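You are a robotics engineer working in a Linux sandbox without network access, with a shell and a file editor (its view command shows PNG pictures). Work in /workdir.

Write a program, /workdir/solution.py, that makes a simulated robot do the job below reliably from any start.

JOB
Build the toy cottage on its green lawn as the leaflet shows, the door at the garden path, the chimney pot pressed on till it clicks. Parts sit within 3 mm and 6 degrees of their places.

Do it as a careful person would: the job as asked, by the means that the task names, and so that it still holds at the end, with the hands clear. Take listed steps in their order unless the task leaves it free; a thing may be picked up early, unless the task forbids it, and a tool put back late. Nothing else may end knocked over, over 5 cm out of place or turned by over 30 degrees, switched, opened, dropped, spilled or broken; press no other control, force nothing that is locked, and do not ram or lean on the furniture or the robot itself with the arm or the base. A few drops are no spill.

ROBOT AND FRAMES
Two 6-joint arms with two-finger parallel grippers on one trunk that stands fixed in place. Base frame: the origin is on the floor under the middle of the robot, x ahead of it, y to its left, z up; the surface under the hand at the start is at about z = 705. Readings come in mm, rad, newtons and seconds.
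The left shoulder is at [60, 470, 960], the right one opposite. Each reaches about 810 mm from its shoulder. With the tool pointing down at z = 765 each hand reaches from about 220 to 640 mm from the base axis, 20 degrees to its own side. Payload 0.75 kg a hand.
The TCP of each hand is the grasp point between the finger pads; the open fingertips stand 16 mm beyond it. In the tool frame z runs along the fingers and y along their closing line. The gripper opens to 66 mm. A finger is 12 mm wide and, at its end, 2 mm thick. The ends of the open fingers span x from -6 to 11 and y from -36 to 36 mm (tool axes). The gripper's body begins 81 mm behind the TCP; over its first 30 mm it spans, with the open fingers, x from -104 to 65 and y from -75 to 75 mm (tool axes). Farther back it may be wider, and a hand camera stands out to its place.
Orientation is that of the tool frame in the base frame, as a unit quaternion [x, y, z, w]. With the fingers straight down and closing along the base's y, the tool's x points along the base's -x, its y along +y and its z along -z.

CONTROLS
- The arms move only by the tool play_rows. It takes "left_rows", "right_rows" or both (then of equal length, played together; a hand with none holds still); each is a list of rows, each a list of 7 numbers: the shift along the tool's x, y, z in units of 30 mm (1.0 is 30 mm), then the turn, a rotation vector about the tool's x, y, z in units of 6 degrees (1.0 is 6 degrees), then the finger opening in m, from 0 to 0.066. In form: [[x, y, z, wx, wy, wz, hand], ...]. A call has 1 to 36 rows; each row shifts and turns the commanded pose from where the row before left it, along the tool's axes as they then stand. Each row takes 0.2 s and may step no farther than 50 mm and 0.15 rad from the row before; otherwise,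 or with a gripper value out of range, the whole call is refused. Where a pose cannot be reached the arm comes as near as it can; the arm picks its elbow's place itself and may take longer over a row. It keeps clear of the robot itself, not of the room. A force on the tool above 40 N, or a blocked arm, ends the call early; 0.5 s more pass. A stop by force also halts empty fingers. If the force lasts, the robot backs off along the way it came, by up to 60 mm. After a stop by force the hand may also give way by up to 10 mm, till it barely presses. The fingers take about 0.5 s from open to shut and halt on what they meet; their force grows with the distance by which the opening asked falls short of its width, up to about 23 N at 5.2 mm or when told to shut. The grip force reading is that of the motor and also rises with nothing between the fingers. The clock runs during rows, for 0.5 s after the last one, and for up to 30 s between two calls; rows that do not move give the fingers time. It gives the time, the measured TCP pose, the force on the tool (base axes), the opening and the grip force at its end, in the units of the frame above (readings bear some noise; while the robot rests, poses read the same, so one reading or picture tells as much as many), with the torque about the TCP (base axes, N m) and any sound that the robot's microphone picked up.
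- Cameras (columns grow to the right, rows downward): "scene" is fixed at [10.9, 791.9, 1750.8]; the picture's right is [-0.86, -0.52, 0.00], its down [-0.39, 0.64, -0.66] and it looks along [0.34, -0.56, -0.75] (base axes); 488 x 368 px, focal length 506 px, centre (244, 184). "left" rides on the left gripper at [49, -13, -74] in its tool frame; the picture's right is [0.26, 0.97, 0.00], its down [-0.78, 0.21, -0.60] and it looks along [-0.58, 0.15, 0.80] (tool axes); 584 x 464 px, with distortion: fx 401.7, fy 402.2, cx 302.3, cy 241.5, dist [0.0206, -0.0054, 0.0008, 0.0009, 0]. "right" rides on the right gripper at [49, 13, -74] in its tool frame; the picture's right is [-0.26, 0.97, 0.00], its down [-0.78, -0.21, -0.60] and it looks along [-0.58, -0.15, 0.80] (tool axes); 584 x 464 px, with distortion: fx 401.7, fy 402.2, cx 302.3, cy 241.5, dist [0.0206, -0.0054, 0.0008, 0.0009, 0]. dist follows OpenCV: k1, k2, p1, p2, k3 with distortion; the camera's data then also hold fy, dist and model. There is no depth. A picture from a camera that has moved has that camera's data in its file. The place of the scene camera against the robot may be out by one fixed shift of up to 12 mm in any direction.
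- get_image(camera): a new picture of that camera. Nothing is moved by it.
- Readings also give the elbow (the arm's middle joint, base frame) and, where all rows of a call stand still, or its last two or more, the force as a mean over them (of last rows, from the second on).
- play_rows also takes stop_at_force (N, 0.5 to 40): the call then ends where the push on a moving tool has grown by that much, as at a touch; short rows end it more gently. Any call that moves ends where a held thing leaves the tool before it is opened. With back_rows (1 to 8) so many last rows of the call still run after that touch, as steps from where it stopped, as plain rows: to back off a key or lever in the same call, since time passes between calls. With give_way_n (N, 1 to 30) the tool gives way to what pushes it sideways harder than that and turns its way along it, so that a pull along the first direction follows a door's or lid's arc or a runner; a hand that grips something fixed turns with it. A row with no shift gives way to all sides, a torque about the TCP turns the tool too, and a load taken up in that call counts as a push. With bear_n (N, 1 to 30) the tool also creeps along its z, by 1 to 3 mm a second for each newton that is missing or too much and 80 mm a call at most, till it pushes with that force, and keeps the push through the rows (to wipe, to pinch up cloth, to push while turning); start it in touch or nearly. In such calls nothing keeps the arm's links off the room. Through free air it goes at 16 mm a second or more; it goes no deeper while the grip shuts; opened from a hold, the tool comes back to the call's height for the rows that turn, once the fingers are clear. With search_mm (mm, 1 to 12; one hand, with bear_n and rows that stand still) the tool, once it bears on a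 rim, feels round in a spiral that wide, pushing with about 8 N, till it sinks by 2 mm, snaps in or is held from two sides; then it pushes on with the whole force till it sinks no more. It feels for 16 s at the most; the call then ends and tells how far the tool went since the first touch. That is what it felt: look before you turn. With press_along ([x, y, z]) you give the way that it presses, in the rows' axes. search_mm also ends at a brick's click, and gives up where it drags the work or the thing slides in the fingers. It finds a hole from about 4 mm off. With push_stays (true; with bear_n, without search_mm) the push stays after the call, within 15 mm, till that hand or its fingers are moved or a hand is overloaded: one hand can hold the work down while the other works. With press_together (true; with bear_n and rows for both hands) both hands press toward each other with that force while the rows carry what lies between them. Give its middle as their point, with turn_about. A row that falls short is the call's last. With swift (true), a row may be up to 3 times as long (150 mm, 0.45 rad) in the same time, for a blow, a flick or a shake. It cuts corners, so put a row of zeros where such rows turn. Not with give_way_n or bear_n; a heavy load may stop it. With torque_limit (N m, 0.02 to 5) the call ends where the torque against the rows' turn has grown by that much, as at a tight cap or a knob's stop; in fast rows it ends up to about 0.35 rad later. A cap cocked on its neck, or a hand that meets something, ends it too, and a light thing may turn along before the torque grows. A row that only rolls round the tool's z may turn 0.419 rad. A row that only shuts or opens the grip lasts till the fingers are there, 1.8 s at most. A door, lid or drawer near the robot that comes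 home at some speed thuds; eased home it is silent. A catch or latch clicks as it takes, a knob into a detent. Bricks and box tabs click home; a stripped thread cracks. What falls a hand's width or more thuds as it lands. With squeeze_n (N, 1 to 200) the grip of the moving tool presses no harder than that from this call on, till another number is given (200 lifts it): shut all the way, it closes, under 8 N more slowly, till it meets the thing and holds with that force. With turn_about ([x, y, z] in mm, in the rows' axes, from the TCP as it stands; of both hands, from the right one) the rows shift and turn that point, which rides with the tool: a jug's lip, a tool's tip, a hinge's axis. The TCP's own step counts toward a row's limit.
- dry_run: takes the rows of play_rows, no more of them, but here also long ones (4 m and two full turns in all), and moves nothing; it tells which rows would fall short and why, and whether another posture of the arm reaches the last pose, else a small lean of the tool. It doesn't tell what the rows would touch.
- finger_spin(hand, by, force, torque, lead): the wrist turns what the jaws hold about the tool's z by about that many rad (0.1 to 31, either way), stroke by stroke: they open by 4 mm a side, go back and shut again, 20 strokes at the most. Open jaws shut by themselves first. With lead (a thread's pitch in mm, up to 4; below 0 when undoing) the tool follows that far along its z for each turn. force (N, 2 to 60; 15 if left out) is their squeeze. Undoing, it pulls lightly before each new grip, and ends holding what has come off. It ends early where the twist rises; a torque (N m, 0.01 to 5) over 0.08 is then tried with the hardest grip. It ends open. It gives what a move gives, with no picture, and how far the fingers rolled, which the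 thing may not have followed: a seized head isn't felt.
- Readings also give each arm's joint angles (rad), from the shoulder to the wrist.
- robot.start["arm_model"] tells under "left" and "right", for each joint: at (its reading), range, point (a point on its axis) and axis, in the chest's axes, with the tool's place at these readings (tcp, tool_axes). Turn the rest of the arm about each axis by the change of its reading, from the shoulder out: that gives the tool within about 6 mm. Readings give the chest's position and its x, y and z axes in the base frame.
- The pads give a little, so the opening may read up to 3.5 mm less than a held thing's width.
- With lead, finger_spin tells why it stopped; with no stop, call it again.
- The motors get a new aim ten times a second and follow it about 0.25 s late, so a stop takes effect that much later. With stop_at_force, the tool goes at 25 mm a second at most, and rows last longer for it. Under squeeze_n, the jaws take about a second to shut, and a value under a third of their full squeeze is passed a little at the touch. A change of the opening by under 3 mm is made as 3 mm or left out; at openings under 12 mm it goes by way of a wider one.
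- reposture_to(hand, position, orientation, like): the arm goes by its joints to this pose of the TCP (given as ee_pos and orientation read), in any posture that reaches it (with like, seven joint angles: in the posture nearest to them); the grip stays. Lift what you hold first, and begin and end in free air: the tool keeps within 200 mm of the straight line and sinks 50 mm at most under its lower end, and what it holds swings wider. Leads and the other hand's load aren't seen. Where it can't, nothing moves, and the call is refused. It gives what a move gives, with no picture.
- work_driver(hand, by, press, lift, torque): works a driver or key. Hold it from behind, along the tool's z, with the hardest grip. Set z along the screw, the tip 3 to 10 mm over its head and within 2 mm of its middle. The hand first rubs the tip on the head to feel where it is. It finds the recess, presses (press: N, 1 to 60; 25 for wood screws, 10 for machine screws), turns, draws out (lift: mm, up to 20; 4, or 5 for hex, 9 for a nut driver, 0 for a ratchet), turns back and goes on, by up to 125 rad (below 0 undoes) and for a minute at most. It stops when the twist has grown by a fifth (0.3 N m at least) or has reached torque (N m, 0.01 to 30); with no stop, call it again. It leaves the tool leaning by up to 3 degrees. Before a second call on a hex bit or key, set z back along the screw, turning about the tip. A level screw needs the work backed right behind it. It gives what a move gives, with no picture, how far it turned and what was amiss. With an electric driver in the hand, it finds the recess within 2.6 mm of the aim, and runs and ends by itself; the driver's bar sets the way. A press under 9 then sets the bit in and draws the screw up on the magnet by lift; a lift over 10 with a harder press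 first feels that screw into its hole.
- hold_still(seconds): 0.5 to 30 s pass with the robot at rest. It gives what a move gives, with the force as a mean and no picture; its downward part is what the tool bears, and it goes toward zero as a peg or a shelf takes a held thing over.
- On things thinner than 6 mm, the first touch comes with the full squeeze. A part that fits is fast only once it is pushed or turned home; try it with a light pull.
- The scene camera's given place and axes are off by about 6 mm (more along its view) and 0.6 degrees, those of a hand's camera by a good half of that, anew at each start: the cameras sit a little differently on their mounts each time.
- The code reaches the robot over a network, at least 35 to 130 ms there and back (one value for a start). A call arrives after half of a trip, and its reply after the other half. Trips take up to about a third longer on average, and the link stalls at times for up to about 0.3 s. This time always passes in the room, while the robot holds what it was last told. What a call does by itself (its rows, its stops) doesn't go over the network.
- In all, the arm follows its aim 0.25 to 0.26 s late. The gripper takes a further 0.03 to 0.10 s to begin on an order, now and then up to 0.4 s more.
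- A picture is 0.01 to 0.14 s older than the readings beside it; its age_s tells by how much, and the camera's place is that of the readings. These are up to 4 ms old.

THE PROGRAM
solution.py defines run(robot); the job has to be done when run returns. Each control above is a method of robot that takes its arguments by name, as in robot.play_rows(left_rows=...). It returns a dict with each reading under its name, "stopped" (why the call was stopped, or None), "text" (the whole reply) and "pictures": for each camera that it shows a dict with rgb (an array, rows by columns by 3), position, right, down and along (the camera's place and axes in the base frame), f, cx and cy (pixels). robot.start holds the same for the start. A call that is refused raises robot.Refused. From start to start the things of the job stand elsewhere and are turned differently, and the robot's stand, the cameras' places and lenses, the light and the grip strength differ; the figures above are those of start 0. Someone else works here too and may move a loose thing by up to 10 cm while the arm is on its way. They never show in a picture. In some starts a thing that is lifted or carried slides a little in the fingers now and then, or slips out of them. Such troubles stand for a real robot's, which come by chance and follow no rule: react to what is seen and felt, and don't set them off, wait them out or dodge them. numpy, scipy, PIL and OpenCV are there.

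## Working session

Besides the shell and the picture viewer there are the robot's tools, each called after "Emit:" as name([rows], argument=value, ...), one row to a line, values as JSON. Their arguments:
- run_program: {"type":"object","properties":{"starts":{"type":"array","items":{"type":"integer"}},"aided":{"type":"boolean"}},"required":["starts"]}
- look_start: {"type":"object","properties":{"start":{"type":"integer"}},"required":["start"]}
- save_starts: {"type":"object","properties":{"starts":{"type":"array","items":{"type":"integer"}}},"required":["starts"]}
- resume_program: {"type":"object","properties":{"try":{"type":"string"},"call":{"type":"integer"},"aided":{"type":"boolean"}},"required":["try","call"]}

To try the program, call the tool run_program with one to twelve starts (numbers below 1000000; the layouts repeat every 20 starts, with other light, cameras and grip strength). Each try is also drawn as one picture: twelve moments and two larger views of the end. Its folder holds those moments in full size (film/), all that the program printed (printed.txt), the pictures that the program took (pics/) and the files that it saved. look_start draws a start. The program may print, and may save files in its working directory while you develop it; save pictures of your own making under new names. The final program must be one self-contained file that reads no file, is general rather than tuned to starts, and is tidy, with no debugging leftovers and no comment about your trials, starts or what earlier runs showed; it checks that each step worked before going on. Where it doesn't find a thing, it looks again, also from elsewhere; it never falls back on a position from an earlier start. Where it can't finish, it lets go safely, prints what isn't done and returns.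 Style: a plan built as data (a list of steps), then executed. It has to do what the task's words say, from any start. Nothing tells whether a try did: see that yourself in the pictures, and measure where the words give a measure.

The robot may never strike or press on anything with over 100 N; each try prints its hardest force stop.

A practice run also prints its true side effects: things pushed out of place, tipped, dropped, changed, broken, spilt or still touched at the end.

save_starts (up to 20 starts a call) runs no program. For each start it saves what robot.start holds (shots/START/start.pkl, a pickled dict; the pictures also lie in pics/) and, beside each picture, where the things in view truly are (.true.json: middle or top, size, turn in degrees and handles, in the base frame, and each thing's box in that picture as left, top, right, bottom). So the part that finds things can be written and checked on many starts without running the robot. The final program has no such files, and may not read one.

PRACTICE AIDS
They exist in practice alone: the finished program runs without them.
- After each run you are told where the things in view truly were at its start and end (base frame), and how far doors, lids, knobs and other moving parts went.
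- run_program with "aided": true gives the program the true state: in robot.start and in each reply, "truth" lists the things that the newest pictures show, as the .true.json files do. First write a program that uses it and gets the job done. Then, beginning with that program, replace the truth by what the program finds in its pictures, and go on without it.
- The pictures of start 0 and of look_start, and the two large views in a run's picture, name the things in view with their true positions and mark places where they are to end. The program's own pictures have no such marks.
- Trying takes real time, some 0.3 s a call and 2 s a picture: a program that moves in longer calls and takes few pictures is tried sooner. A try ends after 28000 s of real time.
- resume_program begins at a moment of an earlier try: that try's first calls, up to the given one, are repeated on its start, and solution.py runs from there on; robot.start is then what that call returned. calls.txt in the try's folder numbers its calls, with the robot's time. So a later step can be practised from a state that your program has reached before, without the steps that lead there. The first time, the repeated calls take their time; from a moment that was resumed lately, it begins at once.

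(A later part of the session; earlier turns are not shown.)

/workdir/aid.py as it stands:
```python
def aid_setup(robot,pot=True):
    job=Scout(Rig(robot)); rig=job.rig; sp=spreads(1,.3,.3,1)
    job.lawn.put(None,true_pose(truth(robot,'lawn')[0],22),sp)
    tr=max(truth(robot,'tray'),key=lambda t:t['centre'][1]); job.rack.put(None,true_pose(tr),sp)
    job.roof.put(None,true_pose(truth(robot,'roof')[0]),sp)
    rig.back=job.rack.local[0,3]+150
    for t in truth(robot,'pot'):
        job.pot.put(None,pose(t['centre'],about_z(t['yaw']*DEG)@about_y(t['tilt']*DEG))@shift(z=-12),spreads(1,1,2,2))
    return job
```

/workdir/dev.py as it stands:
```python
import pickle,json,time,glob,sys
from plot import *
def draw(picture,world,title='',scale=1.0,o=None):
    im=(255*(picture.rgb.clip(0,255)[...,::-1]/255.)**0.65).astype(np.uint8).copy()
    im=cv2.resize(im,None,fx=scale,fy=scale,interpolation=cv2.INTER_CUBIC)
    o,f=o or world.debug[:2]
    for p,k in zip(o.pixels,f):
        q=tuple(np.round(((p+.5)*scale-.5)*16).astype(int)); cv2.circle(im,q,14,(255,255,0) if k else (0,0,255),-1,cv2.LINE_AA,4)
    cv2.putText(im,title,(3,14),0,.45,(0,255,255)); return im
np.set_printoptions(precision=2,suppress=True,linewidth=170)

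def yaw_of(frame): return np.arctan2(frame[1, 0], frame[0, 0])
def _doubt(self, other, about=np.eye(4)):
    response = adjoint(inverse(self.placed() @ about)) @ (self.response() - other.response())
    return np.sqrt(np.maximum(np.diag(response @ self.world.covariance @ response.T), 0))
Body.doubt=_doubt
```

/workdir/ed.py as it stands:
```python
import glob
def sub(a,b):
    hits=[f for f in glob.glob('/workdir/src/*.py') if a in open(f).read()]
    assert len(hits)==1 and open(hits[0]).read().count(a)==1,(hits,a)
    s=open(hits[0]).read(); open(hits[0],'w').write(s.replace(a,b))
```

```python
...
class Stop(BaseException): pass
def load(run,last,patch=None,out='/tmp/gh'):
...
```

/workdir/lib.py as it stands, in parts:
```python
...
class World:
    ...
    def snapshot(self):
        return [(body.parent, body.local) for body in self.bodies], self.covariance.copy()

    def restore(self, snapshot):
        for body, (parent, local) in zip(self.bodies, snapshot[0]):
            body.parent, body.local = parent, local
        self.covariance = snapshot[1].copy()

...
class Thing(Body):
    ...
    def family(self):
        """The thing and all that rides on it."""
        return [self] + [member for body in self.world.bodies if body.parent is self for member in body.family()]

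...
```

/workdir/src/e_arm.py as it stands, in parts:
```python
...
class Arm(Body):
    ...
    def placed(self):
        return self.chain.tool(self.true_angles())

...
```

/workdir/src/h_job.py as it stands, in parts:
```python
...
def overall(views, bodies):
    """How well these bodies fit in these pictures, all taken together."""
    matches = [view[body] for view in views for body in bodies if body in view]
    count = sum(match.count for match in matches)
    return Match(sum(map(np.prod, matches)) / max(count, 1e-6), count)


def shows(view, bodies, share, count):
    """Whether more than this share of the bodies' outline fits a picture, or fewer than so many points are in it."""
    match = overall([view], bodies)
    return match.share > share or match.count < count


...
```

```bash
cd /workdir && nproc && cat > t93.py <<'E'
import sys,io,ghost,numpy as np,contextlib,time
run,seed,when,side=sys.argv[1],int(sys.argv[2]),int(sys.argv[3]),int(sys.argv[4])
rb,G=ghost.load(run,100000,out='/tmp/gh_x%d'%seed); G['cv2']=type('c',(),{**vars(G['cv2']),'imwrite':staticmethod(lambda *a:0)}); G['draw']=lambda *a:0
S=G['Scout']; _l=S.look; N=[0]; out=[]; rnd=np.random.default_rng(seed)
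def look(s,*arms,**k):
    if len(arms)==2:
        N[0]+=1
        if N[0]==when:
            a=s.rig.arms[side]; p=a.camera.placed(); a.local=a.local+np.r_[a.FIXED,a.LOADED,np.zeros(6)]*rnd.normal(size=18); g=G['gap'](p,a.camera.placed()); out.append('inject %s %.0fmm %.1fdeg'%(a.name,g[0],g[1]/G['DEG']))
    t=time.process_time(); _l(s,*arms,**k)
    if len(arms)==2 and N[0]>=when:
        out.append('|'+' '.join('%.2f'%G['overall']([v],s.lawn.family()+[a.held for a in arms if a.held]).share for v in s.views.values())+(' %.0fs'%(time.process_time()-t)))
        if N[0]>=when+8: raise ghost.Stop()
S.look=look
G['note']=lambda *a: out.append(' '.join(map(str,a[:3]))[:30]) if 'RECON' in str(a[0]) or a[0] in('TROUBLE','moved') else None
with contextlib.redirect_stdout(io.StringIO()):
    try: G['run'](rb)
    except ghost.Stop: pass
print(run,when,' '.join(out))
E
i=0; for r in 7001 7002 7003 7004 7005 7008; do for w in 1 7 19; do for s in 0 1; do i=$((i+1)); echo 060_start$r $i $w $s; done; done; done | OMP_NUM_THREADS=1 OPENBLAS_NUM_THREADS=1 timeout 570 xargs -P $(nproc) -L1 python3 t93.py 2>&1 | cut -c1-330
```

```text
2
060_start7001 1 inject right 13mm 5.7deg RECONCILED right 0 |0.89 0.98 0s |0.95 0.97 0s |0.92 0.96 0s |0.94 0.98 0s |0.93 0.96 0s |0.95 0.96 0s |0.93 0.97 0s |0.97 0.98 0s |0.93 0.99 0s
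060_start7001 1 inject left 20mm 4.6deg RECONCILED left 0 |0.89 0.97 0s |0.94 0.97 0s |0.94 0.96 0s |0.91 0.97 0s |0.93 0.96 0s |0.95 0.96 0s |0.94 0.97 0s |0.97 0.98 0s |0.94 0.99 0s
060_start7001 7 inject left 29mm 4.6deg RECONCILED left 0 |0.93 0.97 0s |0.97 0.98 0s |0.93 0.99 0s |0.94 0.98 0s |0.95 0.99 0s |0.98 0.97 0s |0.94 0.94 0s |0.94 0.95 0s |0.92 0.96 0s
060_start7001 7 inject right 8mm 2.6deg RECONCILED right 0 |0.94 0.97 0s |0.96 0.97 0s |0.93 0.99 0s |0.94 0.98 0s |0.96 0.98 0s |0.98 0.97 0s |0.94 0.94 0s |0.94 0.95 0s |0.92 0.97 0s
060_start7001 19 inject left 16mm 1.6deg RECONCILED left 0 |0.92 0.96 0s |0.94 0.95 0s |0.90 0.95 0s |0.92 0.95 0s |0.93 0.95 0s |0.96 0.89 0s |0.99 0.98 0s |0.91 0.97 0s |0.97 0.97 0s
060_start7001 19 inject right 18mm 1.5deg RECONCILED right 0 |0.93 0.94 0s |0.94 0.94 0s |0.91 0.94 0s |0.93 0.96 0s |0.95 0.96 0s |0.97 0.89 0s |0.98 0.97 0s |0.92 0.97 0s |0.97 0.97 0s
060_start7002 1 inject left 11mm 3.0deg RECONCILED left 0 |0.98 0.94 0s |0.97 0.93 0s |0.97 0.94 0s |0.96 0.92 0s |0.97 0.94 0s |0.97 0.94 0s |0.96 0.99 0s |0.95 0.90 0s |0.93 0.91 0s
060_start7002 1 inject right 23mm 5.4deg RECONCILED right 11 |0.96 0.97 1s |0.96 0.96 0s |0.97 0.98 0s |0.96 0.98 0s |0.98 0.96 0s |0.97 0.96 0s |0.98 0.99 0s |0.95 0.90 0s |0.93 0.91 0s
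060_start7002 7 inject left 11mm 1.8deg RECONCILED left 0 |0.96 0.99 0s |0.94 0.90 0s |0.93 0.91 0s |0.94 0.90 0s |0.93 0.89 0s |0.94 0.90 0s |0.89 0.98 0s |0.86 0.90 0s |0.95 0.94 0s
060_start7002 7 inject right 12mm 2.2deg RECONCILED right 0 |0.97 0.99 0s |0.94 0.91 0s |0.93 0.91 0s |0.93 0.90 0s |0.93 0.89 0s |0.95 0.90 0s |0.90 0.98 0s |0.86 0.91 0s |0.95 0.93 0s
060_start7002 19 inject left 25mm 3.4deg RECONCILED left 0 |0.92 0.98 0s |0.95 0.92 0s |0.95 0.92 0s |0.94 0.93 0s |0.93 0.93 0s |0.95 0.92 0s |0.93 0.96 0s |0.96 0.96 0s |0.98 0.96 0s
060_start7002 19 inject right 15mm 4.2deg RECONCILED right 1 |0.93 0.97 0s |0.95 0.92 0s |0.96 0.93 0s |0.95 0.92 0s |0.94 0.93 0s |0.95 0.92 0s |0.93 0.96 0s |0.96 0.96 0s |0.98 0.96 0s
060_start7003 1 inject left 34mm 1.3deg RECONCILED left 0 |0.79 0.95 0s |0.88 0.96 0s |0.88 0.98 0s |0.91 0.97 0s |0.90 1.00 0s |0.98 0.92 0s |0.93 0.95 0s |0.92 0.95 0s |0.95 0.96 0s
060_start7003 7 inject left 15mm 2.4deg RECONCILED left 0 |0.93 0.95 0s |0.92 0.95 0s |0.95 0.96 0s |0.91 0.96 0s |0.91 0.95 0s |0.97 0.97 0s |0.92 0.95 0s |0.96 0.96 0s |0.95 0.97 0s
060_start7003 1 inject right 27mm 8.2deg NOT RECONCILED right 19 |0.84 0.14 2s NOT RECONCILED right 19 |0.88 0.02 2s NOT RECONCILED right 19 |0.88 0.08 2s NOT RECONCILED right 19 |0.92 0.01 2s NOT RECONCILED right 19 |0.90 0.00 2s NOT RECONCILED right 19 |0.02 0.94 2s TROUBLE the post is not where 
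060_start7003 7 inject right 14mm 4.2deg RECONCILED right 2 |0.93 0.95 1s |0.92 0.95 0s |0.95 0.96 0s |0.91 0.96 0s |0.91 0.95 0s |0.97 0.97 0s |0.91 0.95 0s |0.96 0.96 0s |0.95 0.97 0s
060_start7003 19 inject left 8mm 5.2deg RECONCILED left 1 |0.84 0.96 1s |0.90 0.96 0s |0.94 0.95 0s |0.94 0.96 0s |0.94 0.97 0s |0.96 0.97 0s |0.98 0.96 0s |0.96 0.95 0s |0.96 0.96 0s
060_start7003 19 inject right 3mm 2.9deg RECONCILED right 0 |0.91 0.96 0s |0.90 0.96 0s |0.95 0.95 0s |0.93 0.96 0s |0.94 0.97 0s |0.96 0.97 0s |0.98 0.96 0s |0.96 0.95 0s |0.96 0.96 0s
060_start7004 1 inject left 15mm 3.7deg |0.69 0.95 0s RECONCILED left 0 |0.91 0.99 0s |0.92 0.99 0s |0.90 0.96 0s |0.88 0.97 0s |0.96 0.94 0s |0.88 0.98 0s |0.89 0.97 0s |0.90 0.97 0s
060_start7004 1 inject right 13mm 3.4deg RECONCILED right 2 |0.90 0.95 0s |0.90 0.99 0s |0.91 0.98 0s |0.90 0.96 0s |0.88 0.97 0s |0.96 0.94 0s |0.91 0.98 0s |0.89 0.97 0s |0.90 0.97 0s
060_start7004 7 inject left 14mm 4.1deg |0.89 0.90 0s RECONCILED left 0 |0.91 0.97 0s |0.92 0.98 0s |0.92 0.97 0s |0.88 0.97 0s |0.97 0.91 0s |0.87 0.97 0s |0.93 0.95 0s |0.91 0.98 0s
060_start7004 7 inject right 23mm 3.9deg RECONCILED right 3 |0.88 0.98 1s |0.89 0.97 0s |0.91 0.97 0s |0.93 0.97 0s |0.89 0.98 0s |0.97 0.90 0s |0.89 0.98 0s |0.92 0.95 0s |0.92 0.98 0s
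060_start7004 19 inject left 17mm 7.6deg RECONCILED left 3 |0.96 0.95 1s |0.93 0.95 0s |0.93 0.94 0s |0.89 0.95 0s |0.91 0.96 0s |0.95 0.97 0s |0.97 0.98 0s |0.95 0.97 0s |0.96 0.98 0s
060_start7004 19 inject right 11mm 2.5deg RECONCILED right 0 |0.96 0.95 0s |0.93 0.95 0s |0.93 0.94 0s |0.89 0.95 0s |0.90 0.96 0s |0.95 0.97 0s |0.97 0.98 0s |0.96 0.96 0s |0.96 0.98 0s
060_start7005 1 inject left 10mm 5.4deg RECONCILED left 2 |0.86 0.95 1s |0.84 0.95 0s |0.89 0.94 0s |0.88 0.95 0s |0.87 0.95 0s |0.95 0.95 0s |0.90 0.87 0s |0.88 0.91 0s |0.91 0.91 0s
060_start7005 1 inject right 19mm 5.3deg RECONCILED right 18 |0.85 0.96 2s |0.82 0.95 0s |0.89 0.93 0s |0.88 0.94 0s |0.86 0.95 0s |0.95 0.93 0s |0.89 0.87 0s |0.88 0.90 0s |0.91 0.90 0s
060_start7005 7 inject left 19mm 4.9deg RECONCILED left 4 |0.88 0.86 1s |0.87 0.90 0s |0.91 0.90 0s |0.91 0.92 0s |0.93 0.91 0s |0.90 0.94 0s |0.94 0.96 0s |0.93 0.95 0s |0.94 0.95 0s
060_start7005 7 inject right 6mm 1.5deg |0.88 0.86 0s |0.88 0.89 0s |0.91 0.89 0s |0.91 0.91 0s |0.93 0.91 0s |0.90 0.94 0s |0.94 0.96 0s |0.92 0.95 0s |0.94 0.95 0s
060_start7005 19 inject left 4mm 0.5deg |0.93 0.99 0s |0.93 0.98 0s |0.91 0.97 0s |0.90 0.98 0s |0.88 0.96 0s |0.98 0.94 0s |0.93 0.97 0s |0.90 0.96 0s |0.91 0.97 0s
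060_start7008 1 inject left 15mm 4.1deg RECONCILED left 4 |0.95 0.94 1s |0.97 0.95 0s |0.96 0.94 0s |0.97 0.96 0s |0.98 0.96 0s |0.96 0.99 0s |0.91 0.86 0s |0.93 0.89 0s |0.89 0.88 0s
060_start7005 19 inject right 11mm 2.8deg RECONCILED right 0 |0.93 0.99 0s |0.92 0.98 0s |0.91 0.97 0s |0.90 0.98 0s |0.88 0.96 0s |0.98 0.94 0s |0.93 0.97 0s |0.90 0.97 0s |0.91 0.97 0s
060_start7008 1 inject right 11mm 3.5deg RECONCILED right 1 |0.96 0.95 0s |0.97 0.95 0s |0.96 0.93 0s |0.98 0.96 0s |0.97 0.95 0s |0.96 0.99 0s |0.92 0.85 0s |0.93 0.90 0s |0.90 0.88 0s
060_start7008 7 inject left 7mm 1.3deg |0.86 0.87 0s |0.91 0.89 0s |0.89 0.88 0s |0.92 0.88 0s |0.89 0.87 0s |0.89 0.95 0s |0.78 0.88 0s |0.89 0.91 0s |0.92 0.91 0s
060_start7008 7 inject right 13mm 3.1deg RECONCILED right 0 |0.92 0.85 0s |0.93 0.89 0s |0.90 0.88 0s |0.92 0.88 0s |0.89 0.88 0s |0.89 0.94 0s |0.90 0.88 0s |0.89 0.91 0s |0.93 0.91 0s
060_start7008 19 inject left 17mm 5.0deg RECONCILED left 2 |0.91 0.94 1s |0.91 0.93 0s |0.92 0.93 0s |0.91 0.93 0s |0.90 0.93 0s |0.93 0.94 0s |0.96 0.99 0s |0.92 0.99 0s |0.90 0.98 0s
060_start7008 19 inject right 10mm 1.7deg RECONCILED right 0 |0.92 0.94 0s |0.92 0.93 0s |0.93 0.93 0s |0.90 0.93 0s |0.91 0.93 0s |0.93 0.94 0s |0.96 0.98 0s |0.92 0.99 0s |0.91 0.98 0s
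```

```bash
cd /workdir && python3 - <<'E'
from ed import sub
sub('''        """Seeks anew the error of an arm whose picture alone doesn't fit the cottage, from the state before the look.

        The new state is kept only if both pictures then fit both the cottage and what is held.
        """
        world, lawn, other, after = self.world, self.lawn, self.rig.other(arm), self.world.snapshot()
        held = [each.held for each in self.rig.arms if each.held]
        for count in range(20):
''','''        """Seeks anew, from the state before the look, the error of an arm whose picture alone misses the cottage."""
        world, lawn, other, after = self.world, self.lawn, self.rig.other(arm), self.world.snapshot()
        for count in range(40):
''')
sub('''                if all(shows(view, lawn.family(), 0.75, 20) and shows(view, held, 0.6, 20) for view in views.values()):
''','''                if self.agree(views):
''')
sub('''        world.restore(after)
''','''        world.restore(after)

    def agree(self, views):
        """Whether both pictures fit the cottage and what is held, and have one of the two in common."""
        groups = self.lawn.family(), [arm.held for arm in views if arm.held]
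        return (all(shows(view, group, 0.65, 20) for view in views.values() for group in groups)
                and any(all(overall([view], group).count > 20 for view in views.values()) for group in groups))
''')
E
i=100; (echo 060_start7003 14 1 1; for r in 7001 7002 7003 7004 7005 7008 7009; do for w in 1 13 ; do for s in 0 1; do i=$((i+1)); echo 060_start$r $i $w $s; done; done; done) | OMP_NUM_THREADS=1 OPENBLAS_NUM_THREADS=1 timeout 570 xargs -P $(nproc) -L1 python3 t93.py 2>&1 | cut -c1-190
```

```text
060_start7001 1 inject left 12mm 2.5deg RECONCILED left 0 |0.89 0.96 0s |0.94 0.96 0s |0.92 0.97 0s |0.93 0.98 0s |0.93 0.96 0s |0.95 0.96 0s |0.94 0.97 0s |0.97 0.97 0s |0.94 0.99 0s
060_start7003 1 inject right 27mm 8.2deg RECONCILED right 24 |0.85 0.97 3s |0.88 0.96 0s |0.88 0.99 0s |0.91 0.98 0s |0.91 1.00 0s |0.98 0.93 0s |0.93 0.95 0s |0.92 0.96 0s |0.95 0.96 0s
060_start7001 1 inject right 23mm 3.1deg RECONCILED right 7 |0.90 0.97 1s |0.95 0.97 0s |0.92 0.96 0s |0.94 0.98 0s |0.93 0.96 0s |0.95 0.96 0s |0.94 0.98 0s |0.97 0.97 0s |0.94 0.99 0s
060_start7001 13 inject left 14mm 5.2deg RECONCILED left 0 |0.94 0.94 0s |0.94 0.95 0s |0.92 0.97 0s |0.88 0.96 0s |0.90 0.94 0s |0.95 0.97 0s |0.92 0.96 0s |0.94 0.95 0s |0.89 0.95 0s
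060_start7001 13 inject right 7mm 0.9deg |0.94 0.93 0s |0.94 0.97 0s |0.92 0.96 0s |0.88 0.97 0s |0.89 0.96 0s |0.95 0.97 0s |0.92 0.97 0s |0.94 0.95 0s |0.89 0.95 0s
060_start7002 1 inject left 43mm 5.6deg RECONCILED left 0 |0.97 0.94 0s |0.96 0.93 0s |0.97 0.94 0s |0.96 0.93 0s |0.97 0.93 0s |0.97 0.93 0s |0.93 0.99 0s |0.94 0.89 0s |0.94 0.91 0s
060_start7002 1 inject right 10mm 3.5deg |0.98 0.94 0s |0.97 0.94 0s |0.97 0.94 0s |0.96 0.93 0s |0.97 0.95 0s |0.97 0.96 0s |0.97 0.99 0s RECONCILED right 0 |0.94 0.90 0s |0.94 0.91 0s
060_start7002 13 inject left 23mm 6.0deg RECONCILED left 2 |0.89 0.98 0s |0.86 0.91 0s |0.95 0.93 0s |0.90 0.93 0s |0.92 0.93 0s |0.93 0.93 0s |0.92 0.95 0s |0.95 0.91 0s |0.95 0.92 0s
060_start7002 13 inject right 18mm 5.5deg RECONCILED right 14 |0.89 0.98 2s |0.86 0.91 0s |0.95 0.93 0s |0.91 0.92 0s |0.92 0.93 0s |0.93 0.93 0s |0.92 0.95 0s |0.95 0.91 0s |0.95 0.92 0s
060_start7003 1 inject left 10mm 3.9deg RECONCILED left 0 |0.84 0.96 0s |0.88 0.96 0s |0.88 0.98 0s |0.90 0.97 0s |0.90 1.00 0s |0.99 0.93 0s |0.93 0.95 0s |0.92 0.95 0s |0.95 0.96 0s
060_start7003 1 inject right 17mm 2.7deg RECONCILED right 0 |0.86 0.97 0s |0.88 0.96 0s |0.88 0.99 0s |0.91 0.98 0s |0.90 0.99 0s |0.99 0.93 0s |0.93 0.95 0s |0.92 0.96 0s |0.95 0.96 0s
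060_start7003 13 inject left 10mm 4.0deg RECONCILED left 0 |0.91 0.95 1s |0.97 0.97 0s |0.95 0.98 0s |0.91 0.98 0s |0.91 0.97 0s |0.97 0.97 0s |0.92 0.96 0s |0.89 0.95 0s |0.94 0.95 0s
060_start7003 13 inject right 10mm 4.9deg RECONCILED right 0 |0.92 0.95 0s |0.96 0.97 0s |0.95 0.97 0s |0.91 0.97 0s |0.91 0.97 0s |0.97 0.98 0s |0.92 0.95 0s |0.89 0.96 0s |0.94 0.95 0s
060_start7004 1 inject left 7mm 5.5deg |0.69 0.96 0s RECONCILED left 0 |0.90 0.98 0s |0.92 0.99 0s |0.89 0.96 0s |0.88 0.97 0s |0.96 0.95 0s |0.88 0.98 0s |0.89 0.97 0s |0.91 0.97 0s
060_start7004 1 inject right 3mm 3.7deg |0.90 0.97 0s |0.90 0.99 0s |0.93 0.98 0s |0.91 0.97 0s |0.88 0.97 0s |0.96 0.94 0s |0.90 0.98 0s |0.89 0.97 0s |0.90 0.97 0s
060_start7004 13 inject left 28mm 4.6deg RECONCILED left 11 |0.85 0.97 1s |0.92 0.96 0s |0.92 0.97 0s |0.95 0.94 0s |0.90 0.97 0s |0.98 0.98 0s |0.97 0.95 0s |0.93 0.94 0s |0.93 0.95 0s
060_start7004 13 inject right 4mm 2.7deg |0.86 0.77 0s |0.92 0.88 0s |0.90 0.93 0s |0.95 0.92 0s |0.89 0.96 0s |0.98 0.96 0s RECONCILED right 0 |0.97 0.93 0s |0.93 0.95 0s |0.93 0.95 0s
060_start7005 1 inject left 12mm 4.0deg NOT RECONCILED left 3 |0.22 0.92 1s NOT RECONCILED left 0 |0.36 0.94 0s moved lawn Match(share=np.floa |0.87 0.92 0s |0.88 0.93 0s |0.85 0.95 0s |0.93
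060_start7005 1 inject right 11mm 5.0deg NOT RECONCILED right 1 |0.86 0.47 1s NOT RECONCILED right 0 |0.82 0.29 0s RECONCILED right 0 |0.90 0.92 0s |0.89 0.94 0s |0.86 0.94 0s |0.95 0.95 0s 
060_start7005 13 inject left 18mm 1.9deg RECONCILED left 0 |0.93 0.96 0s |0.92 0.95 0s |0.93 0.95 0s |0.93 0.94 0s |0.95 0.94 0s |0.96 0.98 0s |0.93 0.99 0s |0.93 0.98 0s |0.92 0.97 0s
060_start7005 13 inject right 18mm 4.5deg RECONCILED right 0 |0.94 0.96 0s |0.92 0.95 0s |0.94 0.95 0s |0.92 0.94 0s |0.95 0.94 0s |0.96 0.98 0s |0.93 0.99 0s |0.93 0.98 0s |0.92 0.97 0s
060_start7008 1 inject left 11mm 3.8deg RECONCILED left 1 |0.95 0.94 0s |0.97 0.94 0s |0.96 0.94 0s |0.98 0.96 0s |0.98 0.96 0s |0.96 0.99 0s |0.91 0.86 0s |0.93 0.89 0s |0.89 0.88 0s
060_start7008 1 inject right 9mm 3.9deg |0.95 0.94 0s |0.97 0.95 0s |0.96 0.93 0s |0.97 0.96 0s |0.98 0.95 0s |0.95 0.99 0s |0.92 0.87 0s |0.93 0.90 0s |0.90 0.89 0s
060_start7008 13 inject left 15mm 3.1deg RECONCILED left 0 |0.90 0.88 0s |0.89 0.91 0s |0.92 0.90 0s |0.94 0.88 0s |0.97 0.88 0s |0.91 0.91 0s |0.93 0.94 0s |0.91 0.93 0s |0.92 0.93 0s
060_start7008 13 inject right 9mm 2.6deg RECONCILED right 0 |0.91 0.89 0s |0.89 0.91 0s |0.92 0.90 0s |0.94 0.88 0s |0.97 0.89 0s |0.91 0.92 0s |0.93 0.93 0s |0.91 0.93 0s |0.92 0.93 0s
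060_start7009 1 inject left 42mm 6.7deg NOT RECONCILED left 32 |0.98 0.01 2s RECONCILED left 32 |0.98 0.98 2s |0.98 0.98 0s |0.99 0.98 0s |0.99 0.97 0s |0.96 0.99 0s |0.81 0.94 0s |0.89 0.95
060_start7009 1 inject right 10mm 3.0deg RECONCILED right 0 |0.98 0.90 0s |0.98 0.98 0s |0.98 0.97 0s |0.99 0.98 0s |0.99 0.97 0s |0.96 0.99 0s |0.81 0.91 0s |0.89 0.94 0s |0.87 0.92 0s
060_start7009 13 inject left 37mm 6.0deg RECONCILED left 12 |0.93 0.98 1s |0.92 0.97 0s |0.88 0.97 0s |0.87 0.98 0s |0.86 0.98 0s |0.98 0.94 0s |0.91 0.98 0s |0.93 0.98 0s |0.93 0.97 0s
060_start7009 13 inject right 14mm 1.9deg RECONCILED right 0 |0.92 0.98 0s |0.91 0.97 0s |0.88 0.98 0s |0.87 0.98 0s |0.86 0.98 0s |0.98 0.95 0s |0.91 0.98 0s |0.94 0.98 0s |0.94 0.97 0s
```

```bash
cd /workdir && sed 's/with contextlib.redirect_stdout(io.StringIO()):/if 1:/; s/when+8/when+2/' t93.py > t94.py; python3 t94.py 060_start7005 117 1 0 | awk '/^vantage/,0' | cut -c1-150 | head -40; python3 t94.py 060_start7005 118 1 1 | awk '/^put/,0' | cut -c1-150 | sed -n 1,30p; python3 t94.py 060_start7005 117 1 0 | tail -48 | cut -c1-150
```

```text
  match d003 pic 2 left finger 0.92/72 finger 1.00/72
  match d004 pic 2 left post 1.00/6 post 0.75/7 post 0.81/21 post 0.91/23 white panel 0.58/25 yellow panel 0.86/40 blue panel 0.77/38 white panel 1.00
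  match d005 pic 4 left finger 0.81/72 finger 1.00/72
  match d006 pic 4 left post 0.83/27 post 0.89/24 post 0.78/27 post 0.82/28 white panel 0.77/30 yellow panel 0.98/41 blue panel 0.93/40 white panel 1.
   JUMP 7 (np.float64(7.111771319631307), np.float64(0.013823389502251789))
  match d007 pic 7 right finger 1.00/67 finger 1.00/71
  match d008 pic 7 right roof 0.99/118 finger 1.00/67 finger 1.00/71
   JUMP 9 (np.float64(8.976147456430025), np.float64(0.022591954301188207))
  match d009 pic 9 right finger 0.99/67 finger 1.00/71
  match d010 pic 9 right roof 1.00/167 finger 0.99/67 finger 1.00/71
   JUMP 11 (np.float64(7.568142422809894), np.float64(0.015410560752385723))
  match d011 pic 11 right roof 0.95/41 finger 1.00/67 finger 0.93/71
  match d012 pic 11 right lawn 0.98/163 finger 1.00/67 finger 0.93/71
   JUMP 15 (np.float64(7.0443462303610165), np.float64(0.016747540098645004))
  match d013 pic 15 left roof 0.00/3 finger 1.00/72 finger 1.00/72
  match d014 pic 15 left lawn 0.98/236 finger 1.00/72 finger 1.00/72
  match d015 pic 19 left lawn 0.83/23 post 0.73/47 post 0.68/37 post 0.88/40 post 1.00/3 finger 1.00/85 finger 0.84/83
  match d016 pic 21 left lawn 0.96/12 post 0.76/46 post 0.68/27 post 0.83/28 finger 0.98/85 finger 0.95/83
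  match d017 pic 27 left lawn 0.85/13 post 0.76/82 post 0.62/26 post 0.80/33 post 0.80/5 blue panel 0.33/2 finger 1.00/59 finger 0.93/68
   JUMP 35 (np.float64(9.320519246742254), np.float64(0.020744375921513413))
   JUMP 36 (np.float64(61.77097941569958), np.float64(2.072341507163088))
  match d018 pic 36 left lawn 0.02/135 post 0.53/86 roof 0.00/48 finger 0.81/51 finger 0.94/67
  match d019 pic 36 left finger 0.81/52 finger 0.93/68
  match d020 pic 36 right lawn 0.93/162 post 0.88/56 post 0.89/36 post 0.90/9 white panel 1.00/3 yellow panel 0.00/6 blue panel 0.81/10 roof 0.87/14 f
  match d021 pic 36 left lawn 0.22/145 post 0.53/86 roof 0.00/53 finger 0.98/44 finger 0.94/67
  match d022 pic 36 left finger 0.81/52 finger 0.93/68
  match d023 pic 36 left lawn 0.20/144 post 0.52/86 roof 0.00/57 finger 0.96/44 finger 0.94/67
  match d024 pic 36 left finger 0.80/49 finger 0.91/68
  match d025 pic 36 left lawn 0.28/150 post 0.54/86 roof 0.00/48 finger 0.96/46 finger 0.94/67
  match d026 pic 36 left finger 0.83/58 finger 0.93/68
  match d027 pic 36 left lawn 0.98/166 post 0.60/86 roof 0.48/45 finger 0.96/49 finger 0.94/67
  match d028 pic 36 right lawn 0.94/162 post 0.95/59 post 0.89/36 post 0.90/9 yellow panel 0.00/6 blue panel 0.81/10 roof 0.87/14 finger 0.85/67 finge
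  match d029 pic 36 left lawn 0.28/147
  match d030 pic 36 right lawn 0.93/162
  match d031 pic 36 right lawn 0.94/162
  match d032 pic 36 left lawn 0.01/137
   JUMP 38 (np.float64(10.012354053612912), np.float64(0.04865762792284126))
  match d033 pic 39 left lawn 0.26/133 post 0.50/85 roof 0.00/29 finger 1.00/58 finger 0.99/67
  match d034 pic 39 left finger 1.00/54 finger 0.97/68
  match d035 pic 39 right lawn 0.92/137 post 1.00/66 post 0.89/36 post 0.80/9 yellow panel 0.00/6 blue panel 0.72/10 roof 1.00/11 finger 0.89/61 finge
  match d036 pic 39 left lawn 0.95/172 post 0.54/85 roof 0.67/17 finger 1.00/58 finger 0.99/67
  match d037 pic 39 right lawn 0.93/138 post 0.96/68 post 0.87/36 post 0.80/9 yellow panel 0.00/6 blue panel 0.72/10 roof 1.00/11 finger 0.89/61 finge
  match d038 pic 39 left lawn 0.93/173
  match d039 pic 39 right lawn 0.92/139
  match d040 pic 46 left lawn 0.94/162 post 0.76/85 roof 0.00/20 finger 1.00/58 finger 0.99/67
  match d041 pic 46 left lawn 0.94/163 post 0.76/85 finger 1.00/58 finger 0.99/67
  match d042 pic 46 right lawn 0.92/140 post 0.91/68 post 0.94/35 post 0.90/9 yellow panel 0.00/6 blue panel 0.53/10 roof 1.00/11 finger 0.85/60 finge
060_start7005 1 inject left 12mm 4.0deg NOT RECONCILED left 3 |0.22 0.92 1s NOT RECONCILED left 0 |0.36 0.95 1s moved lawn Match(share=np.floa |0.87 0
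```

```bash
cd /workdir && cat build.sh && ls src runs | tail -40 && wc -l src/*
```

```text
#!/bin/bash
# usage: build.sh [experiment.py]  -> solution.py
cd /workdir; cat src/*.py > lib.py
if [ -n "$1" ]; then cat lib.py dev.py tracing.py aid.py $1 | grep -v '^from plot' > solution.py
else grep -v '^ *note(\|self\.debug' lib.py > solution.py; fi
059_start6016
059_start6017
059_start6018
060_start7000
060_start7001
060_start7002
060_start7003
060_start7004
060_start7005
060_start7006
060_start7007
060_start7008
060_start7009
061_start7007
062_start7007
063_start7007
063_start7010
063_start7011
063_start7012
063_start7013
063_start7014
064_start7014
064_start7015
064_start7016
064_start7017
064_start7018
064_start7019

src:
a_geometry.py
b_colour.py
c_world.py
c_z_search.py
d_shapes.py
e_arm.py
f_rig.py
g_parts.py
g_z_planner.py
h_job.py
i_plan.py
   201 src/a_geometry.py
   114 src/b_colour.py
   212 src/c_world.py
    83 src/c_z_search.py
    74 src/d_shapes.py
   219 src/e_arm.py
   285 src/f_rig.py
   100 src/g_parts.py
   114 src/g_z_planner.py
   716 src/h_job.py
    49 src/i_plan.py
  2167 total
```

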